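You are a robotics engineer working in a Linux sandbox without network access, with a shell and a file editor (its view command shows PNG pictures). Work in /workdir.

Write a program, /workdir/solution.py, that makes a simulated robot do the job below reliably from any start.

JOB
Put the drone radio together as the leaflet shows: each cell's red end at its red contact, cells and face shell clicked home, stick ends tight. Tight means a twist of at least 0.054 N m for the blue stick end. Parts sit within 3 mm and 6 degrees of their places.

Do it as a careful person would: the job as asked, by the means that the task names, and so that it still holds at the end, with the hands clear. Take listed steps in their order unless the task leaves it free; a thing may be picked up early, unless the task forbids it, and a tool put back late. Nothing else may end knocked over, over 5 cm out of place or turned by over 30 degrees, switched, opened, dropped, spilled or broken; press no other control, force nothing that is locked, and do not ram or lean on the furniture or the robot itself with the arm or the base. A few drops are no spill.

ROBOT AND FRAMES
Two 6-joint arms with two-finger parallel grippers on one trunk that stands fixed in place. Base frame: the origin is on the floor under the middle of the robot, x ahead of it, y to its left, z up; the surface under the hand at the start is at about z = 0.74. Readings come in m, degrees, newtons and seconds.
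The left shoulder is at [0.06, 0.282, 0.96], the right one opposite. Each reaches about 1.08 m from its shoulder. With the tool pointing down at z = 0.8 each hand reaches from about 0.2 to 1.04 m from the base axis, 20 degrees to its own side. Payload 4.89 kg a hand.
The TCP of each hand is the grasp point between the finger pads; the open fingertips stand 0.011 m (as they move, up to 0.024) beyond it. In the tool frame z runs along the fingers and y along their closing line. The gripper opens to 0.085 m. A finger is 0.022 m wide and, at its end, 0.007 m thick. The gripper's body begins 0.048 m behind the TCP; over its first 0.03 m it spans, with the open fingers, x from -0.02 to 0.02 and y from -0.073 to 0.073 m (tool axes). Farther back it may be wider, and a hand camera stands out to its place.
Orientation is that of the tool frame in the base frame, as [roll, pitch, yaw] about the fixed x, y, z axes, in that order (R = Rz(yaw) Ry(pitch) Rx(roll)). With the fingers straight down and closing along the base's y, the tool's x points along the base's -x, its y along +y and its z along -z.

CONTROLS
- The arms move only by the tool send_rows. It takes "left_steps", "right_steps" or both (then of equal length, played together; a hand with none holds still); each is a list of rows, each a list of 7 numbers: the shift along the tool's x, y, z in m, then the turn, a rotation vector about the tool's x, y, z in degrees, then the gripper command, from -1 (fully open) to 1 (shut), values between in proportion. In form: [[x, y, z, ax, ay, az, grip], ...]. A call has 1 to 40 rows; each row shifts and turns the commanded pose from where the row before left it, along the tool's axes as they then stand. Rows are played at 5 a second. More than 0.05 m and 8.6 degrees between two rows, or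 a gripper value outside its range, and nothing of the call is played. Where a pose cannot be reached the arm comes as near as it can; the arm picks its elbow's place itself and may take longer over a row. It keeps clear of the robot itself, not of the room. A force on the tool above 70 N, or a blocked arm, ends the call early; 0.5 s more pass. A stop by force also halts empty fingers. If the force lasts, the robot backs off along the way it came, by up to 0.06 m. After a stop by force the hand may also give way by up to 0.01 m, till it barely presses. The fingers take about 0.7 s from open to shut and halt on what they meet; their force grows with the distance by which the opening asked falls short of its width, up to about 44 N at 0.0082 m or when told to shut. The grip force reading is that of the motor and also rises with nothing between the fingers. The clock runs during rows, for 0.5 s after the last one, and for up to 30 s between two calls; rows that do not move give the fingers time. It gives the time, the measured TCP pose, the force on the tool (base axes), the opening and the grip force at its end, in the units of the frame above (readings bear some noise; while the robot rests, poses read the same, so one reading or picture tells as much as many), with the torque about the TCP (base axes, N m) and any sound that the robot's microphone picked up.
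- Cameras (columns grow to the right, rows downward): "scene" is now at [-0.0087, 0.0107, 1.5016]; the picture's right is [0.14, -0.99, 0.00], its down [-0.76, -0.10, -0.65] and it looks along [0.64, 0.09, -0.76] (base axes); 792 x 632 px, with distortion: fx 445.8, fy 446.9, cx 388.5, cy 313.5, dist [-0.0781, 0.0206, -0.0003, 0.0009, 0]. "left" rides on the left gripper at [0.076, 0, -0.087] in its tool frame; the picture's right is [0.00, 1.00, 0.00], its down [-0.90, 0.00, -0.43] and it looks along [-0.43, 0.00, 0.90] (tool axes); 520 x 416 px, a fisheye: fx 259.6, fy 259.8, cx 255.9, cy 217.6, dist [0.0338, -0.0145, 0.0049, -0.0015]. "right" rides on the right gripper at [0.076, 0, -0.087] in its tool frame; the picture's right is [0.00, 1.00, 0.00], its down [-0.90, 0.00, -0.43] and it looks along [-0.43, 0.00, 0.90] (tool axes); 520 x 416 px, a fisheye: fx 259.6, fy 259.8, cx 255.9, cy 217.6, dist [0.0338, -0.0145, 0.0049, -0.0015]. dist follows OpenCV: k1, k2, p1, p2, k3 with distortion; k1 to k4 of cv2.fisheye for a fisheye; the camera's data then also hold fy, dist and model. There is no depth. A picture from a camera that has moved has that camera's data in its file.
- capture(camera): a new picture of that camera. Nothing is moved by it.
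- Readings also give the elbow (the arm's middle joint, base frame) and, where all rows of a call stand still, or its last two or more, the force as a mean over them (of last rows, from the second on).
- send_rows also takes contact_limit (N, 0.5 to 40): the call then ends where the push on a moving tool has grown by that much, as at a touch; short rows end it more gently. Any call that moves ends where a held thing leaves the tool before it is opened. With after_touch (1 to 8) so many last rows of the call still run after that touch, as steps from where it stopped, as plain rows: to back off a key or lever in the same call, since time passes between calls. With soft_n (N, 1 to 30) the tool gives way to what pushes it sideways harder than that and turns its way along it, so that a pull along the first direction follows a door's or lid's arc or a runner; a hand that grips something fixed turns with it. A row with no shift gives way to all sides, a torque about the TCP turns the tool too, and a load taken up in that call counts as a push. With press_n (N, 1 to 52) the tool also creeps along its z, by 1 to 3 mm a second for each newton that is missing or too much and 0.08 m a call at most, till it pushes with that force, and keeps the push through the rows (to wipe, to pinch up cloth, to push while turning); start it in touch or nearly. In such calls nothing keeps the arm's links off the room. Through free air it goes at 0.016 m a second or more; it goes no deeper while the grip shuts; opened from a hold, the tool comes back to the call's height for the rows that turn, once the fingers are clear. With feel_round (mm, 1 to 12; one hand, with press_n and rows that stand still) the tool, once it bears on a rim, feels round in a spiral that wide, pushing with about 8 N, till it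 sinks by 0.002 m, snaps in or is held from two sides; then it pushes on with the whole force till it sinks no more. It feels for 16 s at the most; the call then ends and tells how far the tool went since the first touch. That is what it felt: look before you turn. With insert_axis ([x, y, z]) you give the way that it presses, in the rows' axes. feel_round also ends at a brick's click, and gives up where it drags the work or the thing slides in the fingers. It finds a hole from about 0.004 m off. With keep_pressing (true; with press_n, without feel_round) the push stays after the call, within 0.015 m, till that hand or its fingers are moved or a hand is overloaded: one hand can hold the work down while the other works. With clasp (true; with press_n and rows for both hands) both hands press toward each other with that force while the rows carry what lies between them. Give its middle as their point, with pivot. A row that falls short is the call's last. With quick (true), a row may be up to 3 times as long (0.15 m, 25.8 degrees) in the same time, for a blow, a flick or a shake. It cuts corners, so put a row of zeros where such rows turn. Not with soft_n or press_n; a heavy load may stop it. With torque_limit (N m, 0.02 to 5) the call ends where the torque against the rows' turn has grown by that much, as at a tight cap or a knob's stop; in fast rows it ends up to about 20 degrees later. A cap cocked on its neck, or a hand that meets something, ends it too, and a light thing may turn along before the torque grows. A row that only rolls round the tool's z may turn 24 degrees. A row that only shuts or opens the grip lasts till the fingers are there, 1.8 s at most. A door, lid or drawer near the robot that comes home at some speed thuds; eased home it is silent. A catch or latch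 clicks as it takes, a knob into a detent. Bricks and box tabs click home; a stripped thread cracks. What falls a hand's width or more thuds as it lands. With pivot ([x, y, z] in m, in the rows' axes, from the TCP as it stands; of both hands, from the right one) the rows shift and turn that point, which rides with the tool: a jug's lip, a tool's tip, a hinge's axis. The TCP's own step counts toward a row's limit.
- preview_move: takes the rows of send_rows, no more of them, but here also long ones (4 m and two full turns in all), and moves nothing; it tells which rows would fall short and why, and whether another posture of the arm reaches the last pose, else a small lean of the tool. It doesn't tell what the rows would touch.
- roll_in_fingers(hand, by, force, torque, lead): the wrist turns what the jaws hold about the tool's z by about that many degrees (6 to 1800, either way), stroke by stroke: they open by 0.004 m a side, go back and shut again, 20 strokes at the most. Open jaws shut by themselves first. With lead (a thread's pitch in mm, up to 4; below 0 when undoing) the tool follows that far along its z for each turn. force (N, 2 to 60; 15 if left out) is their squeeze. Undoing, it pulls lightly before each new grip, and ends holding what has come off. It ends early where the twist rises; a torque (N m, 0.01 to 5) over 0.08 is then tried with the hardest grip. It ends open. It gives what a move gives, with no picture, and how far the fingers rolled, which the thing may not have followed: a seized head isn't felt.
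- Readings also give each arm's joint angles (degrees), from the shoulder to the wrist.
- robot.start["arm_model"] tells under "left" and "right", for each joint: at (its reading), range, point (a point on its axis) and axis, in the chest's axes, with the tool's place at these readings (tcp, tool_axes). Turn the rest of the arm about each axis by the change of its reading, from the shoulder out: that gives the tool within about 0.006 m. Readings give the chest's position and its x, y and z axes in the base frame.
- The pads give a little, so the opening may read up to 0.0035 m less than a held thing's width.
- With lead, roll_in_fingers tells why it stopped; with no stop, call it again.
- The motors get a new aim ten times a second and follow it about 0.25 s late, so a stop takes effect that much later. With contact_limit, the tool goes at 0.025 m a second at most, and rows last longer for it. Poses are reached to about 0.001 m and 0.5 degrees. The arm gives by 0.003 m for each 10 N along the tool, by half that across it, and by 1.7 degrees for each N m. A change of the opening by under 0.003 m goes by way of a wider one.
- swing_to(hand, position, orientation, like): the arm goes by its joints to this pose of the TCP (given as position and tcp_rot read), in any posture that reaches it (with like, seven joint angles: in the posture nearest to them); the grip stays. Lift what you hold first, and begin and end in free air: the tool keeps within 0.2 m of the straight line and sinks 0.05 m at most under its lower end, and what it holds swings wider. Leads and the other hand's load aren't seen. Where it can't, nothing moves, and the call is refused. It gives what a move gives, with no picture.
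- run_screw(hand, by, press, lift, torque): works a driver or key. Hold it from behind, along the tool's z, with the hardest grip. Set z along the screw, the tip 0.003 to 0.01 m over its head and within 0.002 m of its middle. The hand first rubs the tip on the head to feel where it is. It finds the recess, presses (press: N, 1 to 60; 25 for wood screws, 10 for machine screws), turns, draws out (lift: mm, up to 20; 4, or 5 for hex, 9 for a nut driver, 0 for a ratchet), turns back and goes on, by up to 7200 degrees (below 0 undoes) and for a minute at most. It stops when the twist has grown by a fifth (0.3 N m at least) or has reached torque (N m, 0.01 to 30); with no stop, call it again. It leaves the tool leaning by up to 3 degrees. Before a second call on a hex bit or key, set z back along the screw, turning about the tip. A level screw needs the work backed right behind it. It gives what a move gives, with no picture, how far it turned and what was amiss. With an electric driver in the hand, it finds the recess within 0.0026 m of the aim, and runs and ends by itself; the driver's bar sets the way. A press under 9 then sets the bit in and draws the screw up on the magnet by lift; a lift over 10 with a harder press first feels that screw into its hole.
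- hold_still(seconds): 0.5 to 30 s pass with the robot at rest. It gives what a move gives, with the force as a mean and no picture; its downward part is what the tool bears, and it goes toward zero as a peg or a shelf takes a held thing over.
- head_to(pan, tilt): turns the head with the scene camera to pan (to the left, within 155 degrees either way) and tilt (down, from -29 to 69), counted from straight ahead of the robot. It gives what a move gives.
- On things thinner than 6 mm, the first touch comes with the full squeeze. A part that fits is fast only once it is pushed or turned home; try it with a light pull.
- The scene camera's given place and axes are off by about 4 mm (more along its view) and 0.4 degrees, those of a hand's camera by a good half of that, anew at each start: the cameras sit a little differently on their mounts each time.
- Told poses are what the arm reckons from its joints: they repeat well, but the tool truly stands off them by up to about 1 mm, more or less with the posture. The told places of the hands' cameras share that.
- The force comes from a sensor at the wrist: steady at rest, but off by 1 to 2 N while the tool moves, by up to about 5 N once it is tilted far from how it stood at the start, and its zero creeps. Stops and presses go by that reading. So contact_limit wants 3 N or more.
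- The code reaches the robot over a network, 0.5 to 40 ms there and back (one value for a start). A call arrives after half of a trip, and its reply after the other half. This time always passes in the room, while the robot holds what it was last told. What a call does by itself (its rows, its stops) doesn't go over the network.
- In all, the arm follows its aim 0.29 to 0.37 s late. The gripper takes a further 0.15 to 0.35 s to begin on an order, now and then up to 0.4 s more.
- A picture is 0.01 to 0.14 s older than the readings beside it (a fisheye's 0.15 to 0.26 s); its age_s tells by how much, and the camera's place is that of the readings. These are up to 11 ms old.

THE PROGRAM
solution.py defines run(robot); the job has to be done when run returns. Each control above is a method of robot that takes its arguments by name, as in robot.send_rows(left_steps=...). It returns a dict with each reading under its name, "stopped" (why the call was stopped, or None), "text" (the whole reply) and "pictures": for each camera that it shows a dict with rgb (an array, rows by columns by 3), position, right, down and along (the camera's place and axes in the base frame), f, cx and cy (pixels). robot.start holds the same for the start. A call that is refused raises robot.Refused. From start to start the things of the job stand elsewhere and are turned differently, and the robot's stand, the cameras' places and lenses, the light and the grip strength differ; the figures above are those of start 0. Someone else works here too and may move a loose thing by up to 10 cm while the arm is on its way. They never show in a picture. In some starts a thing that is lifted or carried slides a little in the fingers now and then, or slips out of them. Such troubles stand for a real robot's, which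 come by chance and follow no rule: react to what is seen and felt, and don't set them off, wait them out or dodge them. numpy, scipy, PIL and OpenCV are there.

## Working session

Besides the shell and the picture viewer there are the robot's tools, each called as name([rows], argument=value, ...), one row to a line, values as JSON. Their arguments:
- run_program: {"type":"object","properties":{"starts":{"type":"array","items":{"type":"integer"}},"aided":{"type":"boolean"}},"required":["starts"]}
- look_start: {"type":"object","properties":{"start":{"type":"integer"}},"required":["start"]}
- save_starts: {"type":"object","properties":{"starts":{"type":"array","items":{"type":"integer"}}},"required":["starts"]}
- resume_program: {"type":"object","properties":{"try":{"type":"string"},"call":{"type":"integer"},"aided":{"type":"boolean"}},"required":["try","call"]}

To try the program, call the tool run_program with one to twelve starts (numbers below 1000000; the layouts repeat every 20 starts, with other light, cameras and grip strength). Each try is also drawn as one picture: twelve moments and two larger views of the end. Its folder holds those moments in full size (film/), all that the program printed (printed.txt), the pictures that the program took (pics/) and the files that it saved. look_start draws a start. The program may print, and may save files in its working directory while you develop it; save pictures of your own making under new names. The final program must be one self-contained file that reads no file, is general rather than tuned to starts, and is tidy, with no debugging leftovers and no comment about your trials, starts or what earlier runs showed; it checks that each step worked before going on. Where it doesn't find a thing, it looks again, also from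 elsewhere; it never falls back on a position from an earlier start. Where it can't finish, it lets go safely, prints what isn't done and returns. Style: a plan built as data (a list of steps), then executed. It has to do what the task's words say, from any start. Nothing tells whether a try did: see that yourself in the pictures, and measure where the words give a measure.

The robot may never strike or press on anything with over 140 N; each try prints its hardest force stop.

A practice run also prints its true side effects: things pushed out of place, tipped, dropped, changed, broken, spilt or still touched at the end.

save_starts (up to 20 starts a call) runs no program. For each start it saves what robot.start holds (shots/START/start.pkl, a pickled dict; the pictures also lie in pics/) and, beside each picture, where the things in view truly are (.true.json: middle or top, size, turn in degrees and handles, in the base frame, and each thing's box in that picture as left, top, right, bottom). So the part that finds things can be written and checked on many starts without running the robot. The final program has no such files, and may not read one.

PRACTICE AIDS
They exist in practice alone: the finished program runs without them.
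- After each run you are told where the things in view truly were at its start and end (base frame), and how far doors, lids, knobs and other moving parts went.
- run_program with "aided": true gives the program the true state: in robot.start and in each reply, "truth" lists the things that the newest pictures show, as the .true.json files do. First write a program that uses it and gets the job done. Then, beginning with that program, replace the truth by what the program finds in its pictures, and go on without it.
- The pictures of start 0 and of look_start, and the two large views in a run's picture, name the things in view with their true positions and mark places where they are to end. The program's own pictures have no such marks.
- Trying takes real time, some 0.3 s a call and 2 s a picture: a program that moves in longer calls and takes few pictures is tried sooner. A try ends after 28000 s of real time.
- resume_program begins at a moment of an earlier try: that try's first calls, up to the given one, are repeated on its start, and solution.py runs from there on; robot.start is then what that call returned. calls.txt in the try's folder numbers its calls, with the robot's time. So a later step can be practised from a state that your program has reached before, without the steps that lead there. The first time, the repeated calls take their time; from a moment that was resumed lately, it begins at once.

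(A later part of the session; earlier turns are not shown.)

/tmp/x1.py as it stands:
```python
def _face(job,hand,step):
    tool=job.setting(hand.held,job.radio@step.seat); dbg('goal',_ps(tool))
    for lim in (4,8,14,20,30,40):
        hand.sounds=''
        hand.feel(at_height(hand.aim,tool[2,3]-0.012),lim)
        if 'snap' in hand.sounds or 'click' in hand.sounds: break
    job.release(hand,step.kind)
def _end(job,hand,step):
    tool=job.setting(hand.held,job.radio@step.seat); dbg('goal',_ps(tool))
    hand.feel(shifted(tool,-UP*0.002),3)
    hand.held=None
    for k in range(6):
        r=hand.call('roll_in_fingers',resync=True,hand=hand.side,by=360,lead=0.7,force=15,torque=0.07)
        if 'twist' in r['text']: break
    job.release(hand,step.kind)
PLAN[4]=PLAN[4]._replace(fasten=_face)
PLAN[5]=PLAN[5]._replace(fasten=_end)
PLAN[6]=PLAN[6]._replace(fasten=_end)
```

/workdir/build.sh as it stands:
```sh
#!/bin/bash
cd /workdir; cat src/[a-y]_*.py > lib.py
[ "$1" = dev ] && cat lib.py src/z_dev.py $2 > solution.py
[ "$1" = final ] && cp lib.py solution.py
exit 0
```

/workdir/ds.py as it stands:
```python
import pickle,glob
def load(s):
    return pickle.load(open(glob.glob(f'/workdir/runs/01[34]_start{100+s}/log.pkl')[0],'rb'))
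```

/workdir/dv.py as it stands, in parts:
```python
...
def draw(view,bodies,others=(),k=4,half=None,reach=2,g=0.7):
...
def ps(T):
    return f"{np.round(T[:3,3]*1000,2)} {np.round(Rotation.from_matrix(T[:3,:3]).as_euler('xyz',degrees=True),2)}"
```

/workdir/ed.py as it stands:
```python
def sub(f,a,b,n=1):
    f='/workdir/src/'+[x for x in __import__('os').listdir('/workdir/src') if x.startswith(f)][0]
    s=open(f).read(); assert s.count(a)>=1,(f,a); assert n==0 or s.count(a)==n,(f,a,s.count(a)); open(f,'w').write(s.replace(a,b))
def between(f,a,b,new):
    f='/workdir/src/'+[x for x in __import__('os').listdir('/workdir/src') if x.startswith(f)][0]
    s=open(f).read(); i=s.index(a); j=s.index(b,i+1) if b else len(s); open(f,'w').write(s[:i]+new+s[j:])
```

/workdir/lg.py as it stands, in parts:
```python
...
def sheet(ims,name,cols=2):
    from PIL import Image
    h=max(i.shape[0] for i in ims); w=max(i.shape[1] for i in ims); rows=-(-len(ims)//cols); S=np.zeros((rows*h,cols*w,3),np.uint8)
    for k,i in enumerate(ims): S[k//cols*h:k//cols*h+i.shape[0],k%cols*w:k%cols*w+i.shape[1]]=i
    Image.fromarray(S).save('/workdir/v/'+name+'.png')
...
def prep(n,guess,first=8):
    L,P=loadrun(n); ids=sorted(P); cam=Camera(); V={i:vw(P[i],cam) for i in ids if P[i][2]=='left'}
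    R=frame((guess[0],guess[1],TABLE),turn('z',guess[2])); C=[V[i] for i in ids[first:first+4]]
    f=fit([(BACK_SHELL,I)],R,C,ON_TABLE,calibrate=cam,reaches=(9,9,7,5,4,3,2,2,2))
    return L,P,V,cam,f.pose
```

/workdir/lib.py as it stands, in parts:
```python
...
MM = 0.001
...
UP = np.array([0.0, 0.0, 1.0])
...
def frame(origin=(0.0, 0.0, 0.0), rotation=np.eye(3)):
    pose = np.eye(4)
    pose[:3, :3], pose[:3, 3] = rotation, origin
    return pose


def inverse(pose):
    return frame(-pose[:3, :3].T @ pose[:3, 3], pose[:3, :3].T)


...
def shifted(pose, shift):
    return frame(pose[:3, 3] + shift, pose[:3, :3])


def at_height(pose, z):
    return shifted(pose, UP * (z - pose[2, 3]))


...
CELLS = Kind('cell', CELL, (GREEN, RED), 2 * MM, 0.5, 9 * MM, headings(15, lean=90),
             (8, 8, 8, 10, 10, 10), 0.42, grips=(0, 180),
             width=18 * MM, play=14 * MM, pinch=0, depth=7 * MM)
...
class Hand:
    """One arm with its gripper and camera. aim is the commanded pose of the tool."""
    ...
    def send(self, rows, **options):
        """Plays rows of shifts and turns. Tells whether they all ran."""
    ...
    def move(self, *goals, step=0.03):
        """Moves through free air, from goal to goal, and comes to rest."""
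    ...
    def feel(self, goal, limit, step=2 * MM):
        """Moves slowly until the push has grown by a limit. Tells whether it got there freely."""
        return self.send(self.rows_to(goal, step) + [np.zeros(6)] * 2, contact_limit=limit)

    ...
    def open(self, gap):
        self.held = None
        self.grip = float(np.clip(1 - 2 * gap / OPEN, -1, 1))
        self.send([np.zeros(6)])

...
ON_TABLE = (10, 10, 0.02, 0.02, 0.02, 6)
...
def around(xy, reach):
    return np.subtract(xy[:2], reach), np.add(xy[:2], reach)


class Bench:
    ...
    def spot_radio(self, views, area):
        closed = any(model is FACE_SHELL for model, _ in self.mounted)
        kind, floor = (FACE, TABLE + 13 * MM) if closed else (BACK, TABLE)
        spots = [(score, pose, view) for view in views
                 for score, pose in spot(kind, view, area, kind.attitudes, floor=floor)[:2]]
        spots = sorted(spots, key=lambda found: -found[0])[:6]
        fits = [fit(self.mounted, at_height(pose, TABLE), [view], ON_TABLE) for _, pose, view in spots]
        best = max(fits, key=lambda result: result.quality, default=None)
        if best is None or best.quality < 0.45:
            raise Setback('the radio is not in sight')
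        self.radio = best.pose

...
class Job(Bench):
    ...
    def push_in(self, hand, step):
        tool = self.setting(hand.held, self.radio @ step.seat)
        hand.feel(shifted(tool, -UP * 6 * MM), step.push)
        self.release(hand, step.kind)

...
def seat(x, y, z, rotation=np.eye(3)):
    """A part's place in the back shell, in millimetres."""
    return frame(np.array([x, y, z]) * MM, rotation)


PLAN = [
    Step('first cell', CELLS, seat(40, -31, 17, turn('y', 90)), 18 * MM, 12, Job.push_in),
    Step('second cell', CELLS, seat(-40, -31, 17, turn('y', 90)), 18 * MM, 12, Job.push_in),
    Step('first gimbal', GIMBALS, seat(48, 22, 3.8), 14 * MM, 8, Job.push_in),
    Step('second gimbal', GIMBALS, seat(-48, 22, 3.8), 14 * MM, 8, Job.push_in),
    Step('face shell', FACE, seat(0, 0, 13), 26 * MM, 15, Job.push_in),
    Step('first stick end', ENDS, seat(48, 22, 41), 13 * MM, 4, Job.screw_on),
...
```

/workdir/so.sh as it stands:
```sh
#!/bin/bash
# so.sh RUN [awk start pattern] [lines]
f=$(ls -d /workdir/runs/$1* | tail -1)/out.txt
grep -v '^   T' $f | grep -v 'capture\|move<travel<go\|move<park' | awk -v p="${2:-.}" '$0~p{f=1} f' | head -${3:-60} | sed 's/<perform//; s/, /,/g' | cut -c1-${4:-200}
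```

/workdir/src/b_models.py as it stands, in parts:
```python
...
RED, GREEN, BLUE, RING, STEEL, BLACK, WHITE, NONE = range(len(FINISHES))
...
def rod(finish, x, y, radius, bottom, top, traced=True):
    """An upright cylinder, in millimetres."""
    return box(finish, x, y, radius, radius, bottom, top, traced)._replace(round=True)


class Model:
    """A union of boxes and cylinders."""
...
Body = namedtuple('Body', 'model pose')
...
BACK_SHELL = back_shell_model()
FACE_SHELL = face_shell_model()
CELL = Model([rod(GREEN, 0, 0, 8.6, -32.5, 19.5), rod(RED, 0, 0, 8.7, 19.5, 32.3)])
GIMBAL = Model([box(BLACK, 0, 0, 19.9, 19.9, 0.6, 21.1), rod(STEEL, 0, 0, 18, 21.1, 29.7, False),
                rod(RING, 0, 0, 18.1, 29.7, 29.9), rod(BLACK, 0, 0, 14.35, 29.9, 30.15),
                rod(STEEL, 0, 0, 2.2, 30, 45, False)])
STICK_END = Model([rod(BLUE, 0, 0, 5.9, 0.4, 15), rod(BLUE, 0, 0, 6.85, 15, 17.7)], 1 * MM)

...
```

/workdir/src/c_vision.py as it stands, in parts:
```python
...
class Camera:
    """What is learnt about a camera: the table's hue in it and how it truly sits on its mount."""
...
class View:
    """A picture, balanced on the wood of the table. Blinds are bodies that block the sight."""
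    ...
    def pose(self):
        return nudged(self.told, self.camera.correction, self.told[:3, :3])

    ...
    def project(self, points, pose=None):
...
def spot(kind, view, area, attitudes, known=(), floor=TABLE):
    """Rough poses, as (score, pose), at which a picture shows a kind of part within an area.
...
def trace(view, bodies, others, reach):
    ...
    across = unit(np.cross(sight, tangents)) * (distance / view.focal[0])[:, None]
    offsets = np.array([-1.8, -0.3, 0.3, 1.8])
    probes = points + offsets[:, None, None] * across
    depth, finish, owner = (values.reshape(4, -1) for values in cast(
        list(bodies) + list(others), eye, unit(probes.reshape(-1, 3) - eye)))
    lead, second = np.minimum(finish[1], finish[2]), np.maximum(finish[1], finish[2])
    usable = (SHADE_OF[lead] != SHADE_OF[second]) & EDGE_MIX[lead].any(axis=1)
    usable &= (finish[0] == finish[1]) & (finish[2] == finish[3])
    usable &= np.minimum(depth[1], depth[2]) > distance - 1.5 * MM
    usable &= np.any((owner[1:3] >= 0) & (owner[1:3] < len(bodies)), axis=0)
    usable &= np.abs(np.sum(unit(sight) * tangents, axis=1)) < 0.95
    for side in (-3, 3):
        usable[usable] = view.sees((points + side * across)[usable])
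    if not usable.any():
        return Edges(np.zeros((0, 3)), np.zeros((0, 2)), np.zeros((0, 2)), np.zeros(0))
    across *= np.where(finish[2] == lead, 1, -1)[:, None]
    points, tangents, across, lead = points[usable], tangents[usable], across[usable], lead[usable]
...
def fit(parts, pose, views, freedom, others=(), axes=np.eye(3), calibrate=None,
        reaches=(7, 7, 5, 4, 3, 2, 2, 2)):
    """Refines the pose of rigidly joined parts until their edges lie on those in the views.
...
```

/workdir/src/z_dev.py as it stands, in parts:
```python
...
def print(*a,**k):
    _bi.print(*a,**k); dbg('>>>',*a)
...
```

View /workdir/v/m1.png

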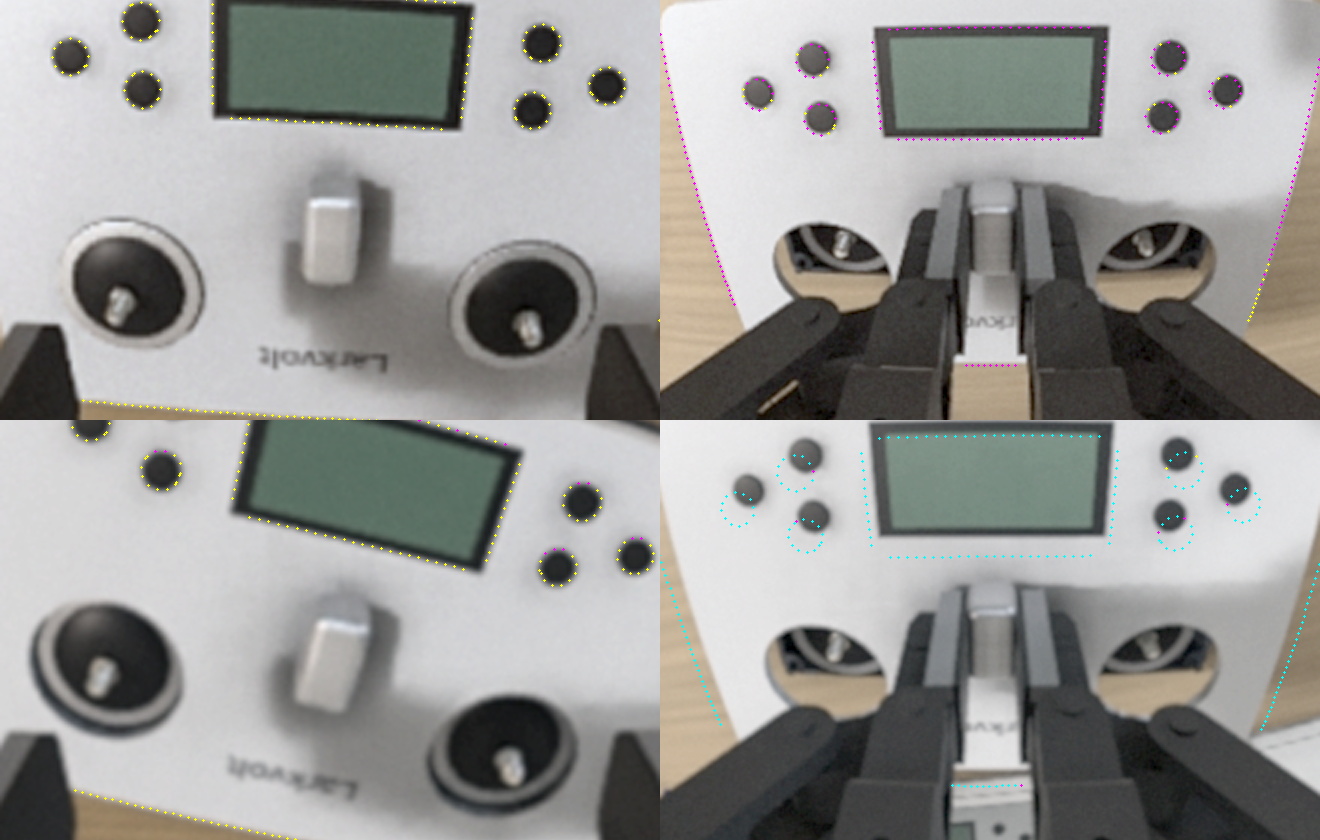

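```bash
cd /workdir && cat > /tmp/a.py <<'E'
import sys; sys.path.insert(0,'/workdir')
from lg import *
for n,g,ids in (('016_start121',(0.6065,0.103,-93),(134,136)),('016_start122',(0.659,0.1,-104),(138,140))):
    L,P,V,cam,R=prep(n,g); W=[V[i] for i in ids]
    f=fit([(FACE_SHELL,I)],R@frame((0,0,0.016)),W,(5,5,5,3,3,3)); F=f.pose; print('face',ps(F))
    RINGM=Model([rod(RING,0,0,18.1,29.7,29.9,False), rod(BLACK,0,0,14.35,29.9,30.15)])
    for sx in (1,-1):
        G=at_height(F@frame((sx*0.048,0.022,0)),0.745)
        h=fit([(RINGM,I)],G,W,(2,2,2,.02,.02,.02),reaches=(3,2,2,2)); print('  ring',ps(inverse(F)@h.pose),round(h.pose[2,3]*1000,1),round(h.quality,2))
    W=[V[109],V[111]]
    b=fit([(BACK_SHELL,I)],R,W,ON_TABLE,[Body(m,R@s.seat) for m,s in zip((CELL,CELL,GIMBAL,GIMBAL),PLAN)]); print('back before',ps(b.pose),b.quality)
    for s in PLAN[:4]:
        for VV in (W,W[:1],W[1:]):
            h=fit([(s.kind.model,I)],b.pose@s.seat,VV,(3,3,3,2,2,2)); print('   ',s.name,np.round((inverse(b.pose)@h.pose)[:3,3]*1000,2),end='')
        print()
E
python3 /tmp/a.py
```

```text
face [607.32 102.18 754.43] [  0.24  -0.02 -93.51]
  ring [48.49 22.16 -9.87] [-0.  0. -0.] 744.7 1.0
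  ring [-47.83  22.53 -10.11] [-0. -0. -0.] 744.4 0.98Traceback (most recent call last):
  File "/tmp/a.py", line 10, in <module>
    W=[V[109],V[111]]
       ~^^^^^
KeyError: 109
```

```bash
cd /workdir && sed -i 's/W=\[V\[109\],V\[111\]\]/W=[V[i] for i in V if i<114][-2:]/' /tmp/a.py && python3 /tmp/a.py
```

```text
face [607.32 102.18 754.43] [  0.24  -0.02 -93.51]
  ring [48.49 22.16 -9.87] [-0.  0. -0.] 744.7 1.0
  ring [-47.83  22.53 -10.11] [-0. -0. -0.] 744.4 0.98
back before [606.86 102.35 740.  ] [ -0.    -0.   -93.14] 0.8090878050315857
    first cell [ 39.69 -31.11  16.7 ]    first cell [ 39.76 -31.04  16.32]    first cell [ 39.9  -31.05  16.29]
    second cell [-40.27 -31.06  16.42]    second cell [-40.3  -30.84  16.08]    second cell [-40.37 -31.11  16.38]
    first gimbal [48.54 22.48  4.28]    first gimbal [49.21 24.86  2.19]    first gimbal [48.91 22.89  3.71]
    second gimbal [-47.86  22.39   4.56]    second gimbal [-47.8   22.05   4.59]    second gimbal [-47.96  22.65   4.39]
face [661.42 100.74 759.89] [  -0.38   -0.13 -104.36]
  ring [ 47.79  21.19 -15.11] [0. 0. 0.] 744.8 0.98
  ring [-48.61  21.1  -15.12] [ 0. -0.  0.] 744.5 0.87
back before [659.97 101.49 740.  ] [   0.     -0.   -104.39] 0.721263337526676
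    first cell [ 39.63 -31.2   17.14]    first cell [ 39.58 -31.13  16.88]    first cell [ 39.72 -31.24  17.11]
    second cell [-40.52 -31.31  16.24]    second cell [-41.07 -30.89  15.23]    second cell [-40.36 -31.34  16.47]
    first gimbal [48.25 22.75  4.72]    first gimbal [48.33 24.65  3.  ]    first gimbal [48.56 22.86  4.58]
    second gimbal [-48.29  22.59   4.48]    second gimbal [-47.93  21.43   5.35]    second gimbal [-48.41  22.98   4.01]
```

```bash
cd /workdir && cat > /tmp/x2.py <<'E'
def experiment(robot):
    hand=Hand(robot,'left'); hand.grip=1.0
    hand.send([np.zeros(6)]*3,press_n=12,feel_round=3)
    hand.send([np.zeros(6)]*3)
    hand.open(0.02); hand.move(at_height(hand.aim,0.845))
E
./build.sh dev /tmp/x2.py; grep -n 'send_rows' runs/016_start122/calls.txt | sed -n '/^128:/p'
```

```text
128:128 254.8 s send_rows
```

resume_program(try="016_start122", call=128, aided=true)

```text
start 122: the program ran to its end; ended at 264 s after 4 calls; force stops 0; side effects: none; picture: runs/017_start122/film.png
truly, at the start (base frame, m): radio back shell middle [0.668, 0.097, 0.751], turned -104.0 degrees; stick gimbal middle [0.517, -0.169, 0.762], turned 140.0 degrees; stick gimbal middle [0.54, -0.022, 0.762], turned 74.0 degrees; lithium cell middle [0.495, 0.238, 0.751], turned 177.0 degrees; lithium cell middle [0.478, -0.013, 0.749], turned 87.0 degrees; radio face shell middle [0.631, 0.301, 0.757], turned -2.0 degrees; blue stick end middle [0.607, -0.213, 0.749], turned 62.0 degrees; blue stick end middle [0.782, -0.136, 0.749], turned 36.0 degrees; red plug middle [0.57, -0.222, 0.746], turned 180.0 degrees; blue plug middle [0.515, -0.267, 0.746], turned 180.0 degrees; yellow plug middle [0.625, -0.28, 0.746], turned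 180.0 degrees; green plug middle [0.46, -0.23, 0.746], turned 180.0 degrees; radio leaflet middle [0.893, 0.152, 0.873], turned -96.0 degrees; peg block middle [0.62, -0.085, 0.747], turned -90.0 degrees; purple spacer middle [0.688, 0.561, 0.763], turned -90.0 degrees; purple spacer middle [0.638, 0.561, 0.763], turned -90.0 degrees
truly, at the end (base frame, m): radio back shell middle [0.669, 0.098, 0.751], turned -104.0 degrees; stick gimbal middle [0.692, 0.142, 0.766], turned 166.0 degrees; stick gimbal middle [0.668, 0.049, 0.766], turned 76.0 degrees; lithium cell middle [0.639, 0.147, 0.757], turned -104.0 degrees; lithium cell middle [0.619, 0.07, 0.757], turned -104.0 degrees; radio face shell middle [0.659, 0.101, 0.771], turned -104.0 degrees; blue stick end middle [0.607, -0.213, 0.749], turned 62.0 degrees; blue stick end middle [0.782, -0.136, 0.749], turned 36.0 degrees; peg block middle [0.62, -0.085, 0.747], turned -90.0 degrees; cell rest middle [0.475, 0.178, 0.749], turned -71.0 degrees; radio leaflet middle [0.893, 0.152, 0.873], turned -96.0 degrees; red plug middle [0.57, -0.222, 0.746], turned 180.0 degrees; yellow plug middle [0.625, -0.28, 0.746], turned 180.0 degrees; green plug middle [0.46, -0.23, 0.746], turned 180.0 degrees; blue plug middle [0.515, -0.267, 0.746], turned 180.0 degrees
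```

```bash
cd /workdir && ./so.sh 017 . 20 600
```

```text
#1 t260 experiment<run<<module> [3,12,3] l p[659.4,100.8,800.3] r[179.8,0.4,165.8] F[-0.72,0.37,6.52] Tz0.03 g11.9/38 the left tool went since the first touch: [-0.0025,0.0004,-0.005] | heard: snap | stopped in row 3 (left hand): it sank and bears again,or is held from two sides; the commanded pose is now the measured one
#2 t261 experiment<run<<module> [3] l p[659.4,100.8,800.3] r[179.8,0.4,165.8] F[-0.05,-0.2,-0.37] Tz0.02 g11.9/39 
#3 t262 open<experiment<run [1] l p[659.4,100.8,800.3] r[179.8,0.4,165.8] F[-0.02,0.06,-0.76] Tz0.01 g20.0/0 
#4 t264 move<experiment<run [6] l p[659.4,100.7,844.7] r[179.8,0.4,165.8] F[0.01,-0.61,-0.14] Tz0.01 g20.0/0 
   real time 9 cpu 0
```

```bash
cd /workdir && python3 - <<'E'
from ed import *
sub('g_','''        hand.feel(shifted(tool, -UP * 6 * MM), step.push)
''','''        hand.feel(shifted(tool, -UP * 7 * MM), step.push)
        if hand.pose[2, 3] - tool[2, 3] > 2.5 * MM:
            hand.send([np.zeros(6)] * 3, press_n=step.push, feel_round=3)
''')
sub('g_','3.8), 14','4.5), 14',2)
sub('g_','seat(0, 0, 13), 26 * MM, 15','seat(0, 0, 14.3), 24 * MM, 12')
sub('f_','TABLE + 13 * MM','TABLE + 14 * MM')
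E
sed -i '/^PLAN\[4\]/d' /tmp/x1.py; ./build.sh dev /tmp/x1.py
```

```text
(no output)
```

run_program(starts=[121,124], aided=true)

```text
start 121: the program ran to its end; ended at 308 s after 167 calls; force stops 0; side effects: none; picture: runs/018_start121/film.png
truly, at the start (base frame, m): radio back shell middle [0.617, 0.103, 0.751], turned -93.0 degrees; stick gimbal middle [0.452, -0.012, 0.762], turned 36.0 degrees; stick gimbal middle [0.58, -0.025, 0.762], turned 177.0 degrees; lithium cell middle [0.419, 0.191, 0.749], turned 88.0 degrees; lithium cell middle [0.435, 0.073, 0.751], turned -170.0 degrees; radio face shell middle [0.59, 0.363, 0.757], turned 148.0 degrees; blue stick end middle [0.735, 0.158, 0.749], turned -25.0 degrees; blue stick end middle [0.689, -0.105, 0.749], turned 179.0 degrees; purple spacer middle [0.638, 0.561, 0.763], turned -90.0 degrees; purple spacer middle [0.588, 0.561, 0.763], turned -90.0 degrees; purple spacer middle [0.688, 0.561, 0.763], turned -90.0 degrees; purple spacer middle [0.538, 0.561, 0.763], turned -90.0 degrees; peg block middle [0.62, -0.085, 0.747], turned -90.0 degrees; peg board middle [0.638, 0.585, 0.747], turned -90.0 degrees; red plug middle [0.57, -0.222, 0.746], turned 180.0 degrees; red antenna middle [0.738, 0.609, 0.777], turned -90.0 degrees
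truly, at the end (base frame, m): radio back shell middle [0.617, 0.102, 0.751], turned -93.0 degrees; stick gimbal middle [0.632, 0.149, 0.766], turned -3.0 degrees; stick gimbal middle [0.626, 0.053, 0.766], turned 177.0 degrees; radio face shell middle [0.607, 0.103, 0.771], turned -93.0 degrees; blue stick end middle [0.735, 0.158, 0.749], turned -25.0 degrees; blue stick end middle [0.689, -0.105, 0.749], turned 179.0 degrees; green plug middle [0.46, -0.23, 0.746], turned 180.0 degrees; blue plug middle [0.515, -0.267, 0.746], turned 180.0 degrees; red plug middle [0.57, -0.222, 0.746], turned 180.0 degrees; yellow plug middle [0.625, -0.28, 0.746], turned 180.0 degrees; peg block middle [0.62, -0.085, 0.747], turned -90.0 degrees; cell rest middle [0.473, 0.135, 0.749], turned -85.0 degrees
first cell 0.9 [ 0.2  0.1 -0.3]
second cell 0.97 [ 0.3 -0.3 -0. ]
first gimbal 0.89 [0.5 0.3 0.2]
second gimbal 0.9 [-0.1 -0.6  0.4]
face shell: the radio is not in sight
face shell: the radio is not in sight
face shell: the radio is not in sight

start 124: the program ran to its end; ended at 106 s after 49 calls; force stops 0; side effects: rc rest is still touched; picture: runs/018_start124/film.png
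truly, at the start (base frame, m): radio back shell middle [0.723, 0.15, 0.751], turned -67.0 degrees; stick gimbal middle [0.588, 0.033, 0.762], turned -93.0 degrees; stick gimbal middle [0.726, -0.14, 0.762], turned 170.0 degrees; lithium cell middle [0.522, 0.398, 0.749], turned -94.0 degrees; lithium cell middle [0.512, 0.125, 0.751], turned -7.0 degrees; radio face shell middle [0.667, 0.379, 0.757], turned -118.0 degrees; blue stick end middle [0.537, -0.071, 0.749], turned -32.0 degrees; blue stick end middle [0.707, -0.01, 0.749], turned -124.0 degrees; cell rest middle [0.563, 0.171, 0.749], turned -108.0 degrees; green plug middle [0.51, -0.18, 0.746], turned 180.0 degrees; blue plug middle [0.565, -0.217, 0.746], turned 180.0 degrees; red plug middle [0.62, -0.172, 0.746], turned 180.0 degrees; yellow plug middle [0.675, -0.23, 0.746], turned 180.0 degrees; peg block middle [0.67, -0.035, 0.747], turned -90.0 degrees
truly, at the end (base frame, m): radio back shell middle [0.723, 0.15, 0.751], turned -67.0 degrees; stick gimbal middle [0.588, 0.033, 0.762], turned -93.0 degrees; stick gimbal middle [0.726, -0.14, 0.762], turned 170.0 degrees; lithium cell middle [0.522, 0.398, 0.749], turned -94.0 degrees; lithium cell middle [0.513, 0.125, 0.751], turned -8.0 degrees; radio face shell middle [0.667, 0.379, 0.757], turned -118.0 degrees; blue stick end middle [0.537, -0.071, 0.749], turned -32.0 degrees; blue stick end middle [0.707, -0.01, 0.749], turned -124.0 degrees; cell rest middle [0.565, 0.17, 0.749], turned -107.0 degrees; peg block middle [0.67, -0.035, 0.747], turned -90.0 degrees; green plug middle [0.51, -0.18, 0.746], turned 180.0 degrees; red plug middle [0.62, -0.172, 0.746], turned 180.0 degrees; blue plug middle [0.565, -0.217, 0.746], turned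 180.0 degrees; yellow plug middle [0.675, -0.23, 0.746], turned 180.0 degrees
first cell: the fingers met something
first cell: the fingers met something
first cell: the fingers met something
```

```bash
cd /workdir && ./so.sh 018_start121 '>>> face' 45 330
```

```text
   >>> face shell: the radio is not in sight
   >>> face shell: the radio is not in sight
   >>> face shell: the radio is not in sight
   real time 232 cpu 38
```

```bash
cd /workdir; ./so.sh 018_start121 '>>> second gimbal' 22 260 | tail -12; ./so.sh 018_start124 'fit rate' 8 220
```

```text
#125 t244 move<bring [5] l p[606.3,103.1,824.3] r[179.5,-0.4,177.1] F[0.07,-0.29,-1.44] Tz0.01 g12.0/32 
   fit weigh_up face 1 [606.7,103.3,778.2] [-92.6,0.1,0.2] d [0.0,0.0,-0.0] 0.0deg q1.00 n313
#127 t246 move<bring [5] l p[606.3,103.1,822.0] r[179.6,-0.4,177.1] F[0.02,-0.14,-1.06] Tz0.03 g12.0/32 
#128 t249 feel<push_in [17,12] l p[606.0,102.7,800.2] r[179.7,-0.2,177.1] F[-0.7,0.0,0.3] Tz0.0 g12.0/32 heard: snap | stopped in row 16 (left hand): TOUCH
#129 t250 open<release<push_in [1] l p[605.9,102.8,800.2] r[179.7,-0.2,177.1] F[-0.37,-0.09,-0.45] Tz0.04 g20.0/0 
#130 t252 move<release<push_in [6] l p[605.9,103.0,845.2] r[179.7,-0.2,177.1] F[-0.57,-0.05,-0.78] Tz0.0 g20.0/0 
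#131 t254 open<release<push_in [1] l p[605.9,103.0,845.2] r[179.7,-0.2,177.1] F[-0.37,-0.05,-1.1] Tz0.0 g85.2/0 
   fit measure_radio back 2 [607.2,102.5,740.0] [-92.6,0.0,-0.1] d [0.3,-0.1,0.0] 0.2deg q0.31 n374
   >>> face shell: the radio is not in sight
   >>> face shell: the radio is not in sight
   >>> face shell: the radio is not in sight
   real time 232 cpu 38
   fit rate cell 2 [521.0,123.4,738.4] [0.975,-0.153,0.16] d [-3.3,-1.5,3.4] 1.0deg q0.76 n91
#31 t76 open<pick [1] l p[512.4,126.4,815.9] r[-179.8,8.1,170.2] F[0.0,0.37,0.37] Tz-0.02 g31.5/0 
#32 t77 move<pick [5] l p[511.5,125.3,799.8] r[179.9,9.1,171.1] F[0.6,0.14,0.74] Tz-0.01 g31.5/0 
#33 t80 feel<pick [12,4] l p[516.6,125.0,764.8] r[179.9,9.1,171.2] F[0.5,0.1,1.3] Tz0.0 g31.5/0 stopped in row 10 (left hand): TOUCH
   >>> first cell: the fingers met something
#34 t82 open<pick [1] l p[516.5,125.0,764.8] r[179.9,9.1,171.2] F[0.42,0.18,0.74] Tz-0.01 g85.3/0 
   fit rate cell 2 [521.4,123.3,737.8] [0.973,-0.149,0.176] d [-0.8,-1.5,0.7] 2.9deg q0.80 n97
#39 t89 open<pick [1] l p[511.3,126.9,818.6] r[179.9,7.1,170.3] F[-0.17,0.18,0.55] Tz0.01 g31.5/0 
```

```bash
cd /workdir && cat > /tmp/a.py <<'E'
import sys; sys.path.insert(0,'/workdir')
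from lg import *
L,P,V,cam,R=prep('018_start124',(0.7135,0.146,-67)); print(ps(R),cam.correction[:3]*1000)
W=[V[28],V[30]]
S=spot(CELLS,W[0],around((0.512,0.125),0.05),CELLS.attitudes); p=S[0][1]; print(S[0][0],p[:3,3]*1000,p[:3,2])
f1=fit([(CELL,I)],p,W[:1],CELLS.freedom); print(f1.pose[:3,3]*1000,f1.pose[:3,2],f1.quality)
f2=fit([(CELL,I)],f1.pose,W,CELLS.freedom); print(f2.pose[:3,3]*1000,f2.pose[:3,2],f2.quality)
f3=fit([(CELL,I)],p,W,CELLS.freedom); print(f3.pose[:3,3]*1000,f3.pose[:3,2],f3.quality)
sheet([draw(v,[Body(CELL,f.pose)],k=3,half=70,g=0.9) for f in (f2,f3) for v in W],'m1',4)
E
python3 /tmp/a.py
```

```text
[713.01 144.9  740.  ] [ -0.     0.   -66.93] [ 0.09 -2.1   2.19]
0.78863156 [513.1 124.  749.2] [1. 0. 0.]
[523.69 123.92 735.48] [ 0.98 -0.11  0.14] 0.8871435233737432
[520.9  123.41 738.55] [ 0.98 -0.15  0.15] 0.7567421605988187
[519.34 123.74 740.71] [ 0.98 -0.15  0.13] 0.765388848328948
```

View /workdir/v/m1.png

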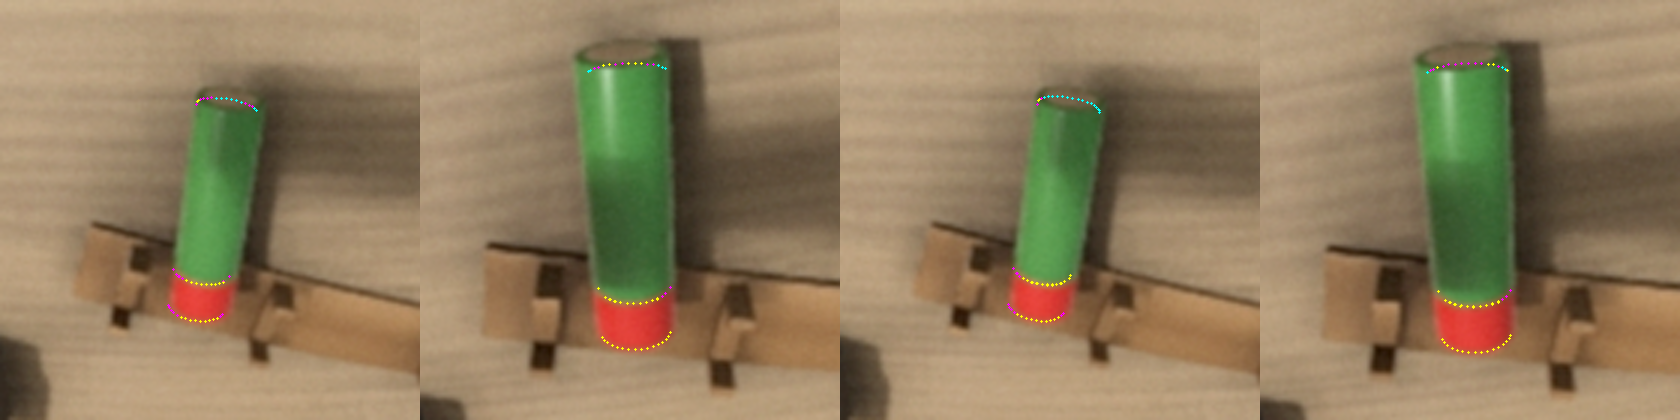

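```bash
cd /workdir && python3 - <<'E'
from ed import *
sub('c_','> distance - 1.5 * MM','> distance - 5 * MM')
sub('b_',"CELL = Model([rod(GREEN, 0, 0, 8.6, -32.5, 19.5), rod(RED, 0, 0, 8.7, 19.5, 32.3)])","CELL = Model([rod(GREEN, 0, 0, 8.6, -32.5, 19.5), rod(RED, 0, 0, 8.7, 19.5, 32.3),\n              rod(STEEL, 0, 0, 7, -32.6, -32, False), rod(STEEL, 0, 0, 3.5, 32, 33, False)])")
E
./build.sh; python3 /tmp/a.py; export OMP_NUM_THREADS=1 OPENBLAS_NUM_THREADS=1; python3 shape.py | tail -22 | grep -v '^[3-9] black'
```

```text
[713.01 144.9  740.  ] [  0.     0.   -66.91] [ 0.1  -2.1   2.18]
0.8156815 [512.8 124.  749.2] [1. 0. 0.]
[509.14 124.84 754.22] [ 0.99 -0.13  0.03] 0.9563644084668177
[509.74 124.9  753.1 ] [ 0.99 -0.13  0.03] 0.9276862178285304
[509.78 124.9  753.05] [ 0.99 -0.13  0.03] 0.9284680052061881
26 black 4751 [  0.  -57.5  84.5   1.5   3.7  13. ] -> [-0.   -0.01  0.    0.01 -1.09 -0.12] rms 0.13 0.11
27 red 314 [-30.  -31.    5.2   1.7   3.7   3.9] -> [-0.   -0.02  0.   -0.04 -0.    0.02] rms 0.14 0.14
28 red 316 [-30.  -31.    1.7   5.2   3.7   3.9] -> [ 0.    0.   -0.01 -0.   -0.   -0.03] rms 0.16 0.16
face40
0 white 10810 [ 0.   0.  85.  59.   0.5 20. ] -> [-0.    0.01  0.03  0.05  0.39  0.07] rms 0.17 0.16
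2 black 2789 [  0.  -36.   26.8  13.8  20.   20.1] -> [ 0.   -0.05 -0.    0.02 -0.   -0.2 ] rms 0.16 0.13
10 black 309 [-42.  -43.    3.9   3.9  20.   21.4] -> [ 0.   -0.06  0.02 -0.   -0.   -0.11] rms 0.16 0.15
11 black 304 [-58.  -35.    3.9   3.9  20.   21.4] -> [ 0.   -0.04  0.02 -0.   -0.   -0.08] rms 0.16 0.16
gimbal78
0 black 4192 [ 0.   0.  19.9 19.9  0.6 21.1] -> [ 0.   -0.01 -0.06 -0.06  0.13 -0.16] rms 0.19 0.17
2 ring 4906 [ 0.   0.  18.1 18.1 29.7 29.9] -> [ 0.   -0.    0.03 -0.   -0.   -0.03] rms 0.19 0.18
cell80
0 green 7566 [  0.    0.    8.6   8.6 -32.5  19.5] -> [ 0.02 -0.    0.1  -0.    0.19 -0.01] rms 0.18 0.16
1 red 3565 [ 0.   0.   8.7  8.7 19.5 32.3] -> [-0.07 -0.   -0.04 -0.   -0.01 -0.13] rms 0.18 0.18
end80
0 blue 2459 [ 0.   0.   5.9  5.9  0.4 15. ] -> [ 0.01 -0.    0.18 -0.    0.53 -0.  ] rms 0.19 0.15
1 blue 2985 [ 0.    0.    6.85  6.85 15.   17.7 ] -> [-0.01  0.    0.01 -0.    1.   -0.11] rms 0.14 0.12
```

```bash
cd /workdir && python3 - <<'E'
from ed import *
sub('b_',"rod(GREEN, 0, 0, 8.6, -32.5, 19.5), rod(RED, 0, 0, 8.7, 19.5, 32.3)","rod(GREEN, 0, 0, 8.7, -32.3, 19.5), rod(RED, 0, 0, 8.7, 19.5, 32.2)")
sub('b_',"rod(STEEL, 0, 0, 7, -32.6, -32, False)","rod(STEEL, 0, 0, 7, -32.4, -32, False)")
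sub('b_',"rod(BLUE, 0, 0, 5.9, 0.4, 15), rod(BLUE, 0, 0, 6.85, 15, 17.7)","rod(BLUE, 0, 0, 6.05, 0.7, 15.6), rod(BLUE, 0, 0, 6.85, 15.6, 17.6)")
E
./build.sh; cat > /tmp/a.py <<'E'
import sys; sys.path.insert(0,'/workdir')
from lg import *
from ds import load
for s in range(20):
    L=load(s); T={t['name']:t for l in L for t in l['truth']}
    a,b=T.get('radio leaflet'),T['radio back shell']
    print(s,a and (a['centre'],a['yaw'],a['tilt'],a['size']),b['centre'][:2],[(n,t['centre'],t['size']) for n,t in T.items() if s==3 and ('receiver' in n or 'antenna' in n or 'chart' in n)])
L=load(3); 
G=[l for l in L if l['tag']=='stick gimbal']
print([l['state'][l['cam']+'_position'] for l in G])
sheet([L[1]['pic']['rgb'][40:456,200:720]]+[l['pic']['rgb'] for l in G if l['state'][l['cam']+'_position'][0]>0.7][:1],'m1')
E
python3 /tmp/a.py
```

```text
0 ([0.882, 0.013, 0.873], -95.0, 0, [0.42, 0.193, 0.265]) [0.662, 0.094] []
1 ([0.891, 0.067, 0.873], -92.0, 0, [0.42, 0.193, 0.265]) [0.617, 0.103] []
2 ([0.893, 0.153, 0.873], -96.0, 0, [0.42, 0.193, 0.265]) [0.668, 0.098] []
3 ([0.937, 0.061, 0.873], -88.0, 0, [0.42, 0.193, 0.265]) [0.701, 0.036] [('red antenna', [0.788, 0.509, 0.777], [0.016, 0.016, 0.058])]
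4 ([0.969, 0.193, 0.873], -85.0, 0, [0.42, 0.193, 0.265]) [0.723, 0.15] []
5 ([0.865, 0.072, 0.873], -85.0, 0, [0.42, 0.193, 0.265]) [0.624, 0.055] []
6 ([0.992, 0.056, 0.873], -100.0, 0, [0.42, 0.193, 0.265]) [0.729, 0.092] []
7 ([0.83, 0.102, 0.873], -90.0, 0, [0.42, 0.193, 0.265]) [0.579, 0.168] []
8 ([0.843, 0.081, 0.873], -101.0, 0, [0.42, 0.193, 0.265]) [0.612, 0.104] []
9 ([0.907, 0.104, 0.873], -90.0, 0, [0.42, 0.193, 0.265]) [0.617, 0.132] []
10 ([0.91, -0.003, 0.873], -91.0, 0, [0.42, 0.193, 0.265]) [0.667, 0.069] []
11 ([0.951, 0.11, 0.873], -84.0, 0, [0.42, 0.193, 0.265]) [0.722, 0.121] []
12 ([0.955, 0.207, 0.873], -83.0, 0, [0.42, 0.193, 0.265]) [0.688, 0.125] []
13 ([0.946, 0.217, 0.873], -101.0, 0, [0.42, 0.193, 0.265]) [0.67, 0.183] []
14 ([0.784, 0.164, 0.873], -89.0, 0, [0.42, 0.193, 0.265]) [0.589, 0.148] []
15 ([0.828, 0.138, 0.873], -93.0, 0, [0.42, 0.193, 0.265]) [0.578, 0.048] []
16 ([0.894, 0.182, 0.873], -89.0, 0, [0.42, 0.193, 0.265]) [0.674, 0.152] []
17 ([0.91, 0.187, 0.873], -96.0, 0, [0.42, 0.193, 0.265]) [0.63, 0.142] []
18 ([1.017, 0.128, 0.873], -93.0, 0, [0.42, 0.193, 0.265]) [0.751, 0.069] []
19 ([0.83, 0.139, 0.873], -89.0, 0, [0.42, 0.193, 0.265]) [0.622, 0.12] []
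[[0.5569, -0.1538, 0.8402], [0.5467, -0.1094, 0.8402]]
```

View /workdir/v/m1.png

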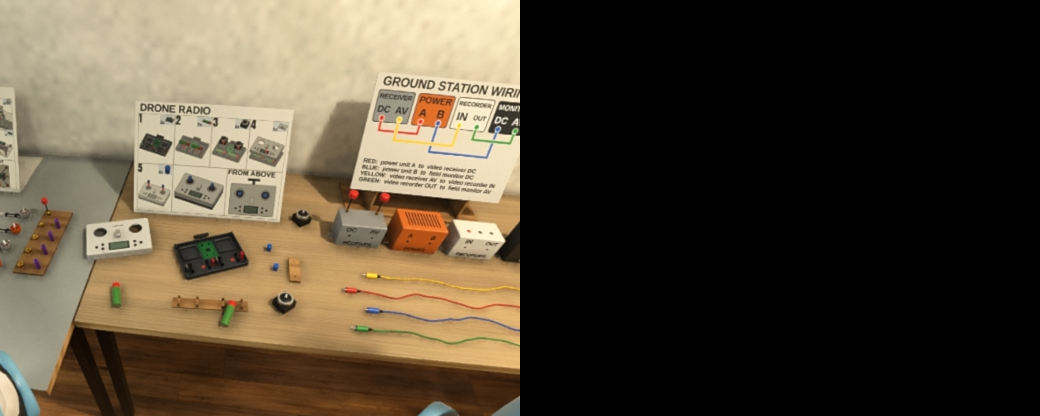

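```bash
cd /workdir && cat > /tmp/a.py <<'E'
import sys; sys.path.insert(0,'/workdir')
from lg import *
from ds import load
from scipy.optimize import least_squares
L=load(3); v=View(L[1]['pic'],Camera())
for uv,z in (((336,254),0.742),((481,261),0.742),((335,141),1.003),((493,150),1.003),((536,266),0.79),((586,272),0.79),((535,284),0.74)):
    r=least_squares(lambda p:v.project(np.r_[p,z])-uv,[0.8,0]); print(uv,z,r.x)
cam=Camera(); ims=[]
for s in (3,14,1,18):
    L=load(s); ims.append(L[3]['pic']['rgb'][200:])
sheet(ims,'m1')
E
python3 /tmp/a.py
```

```text
(336, 254) 0.742 [0.83 0.27]
(481, 261) 0.742 [ 0.85 -0.15]
(335, 141) 1.003 [0.99 0.28]
(493, 150) 1.003 [ 1.   -0.14]
(536, 266) 0.79 [ 0.8  -0.29]
(586, 272) 0.79 [ 0.79 -0.42]
(535, 284) 0.74 [ 0.78 -0.3 ]
```

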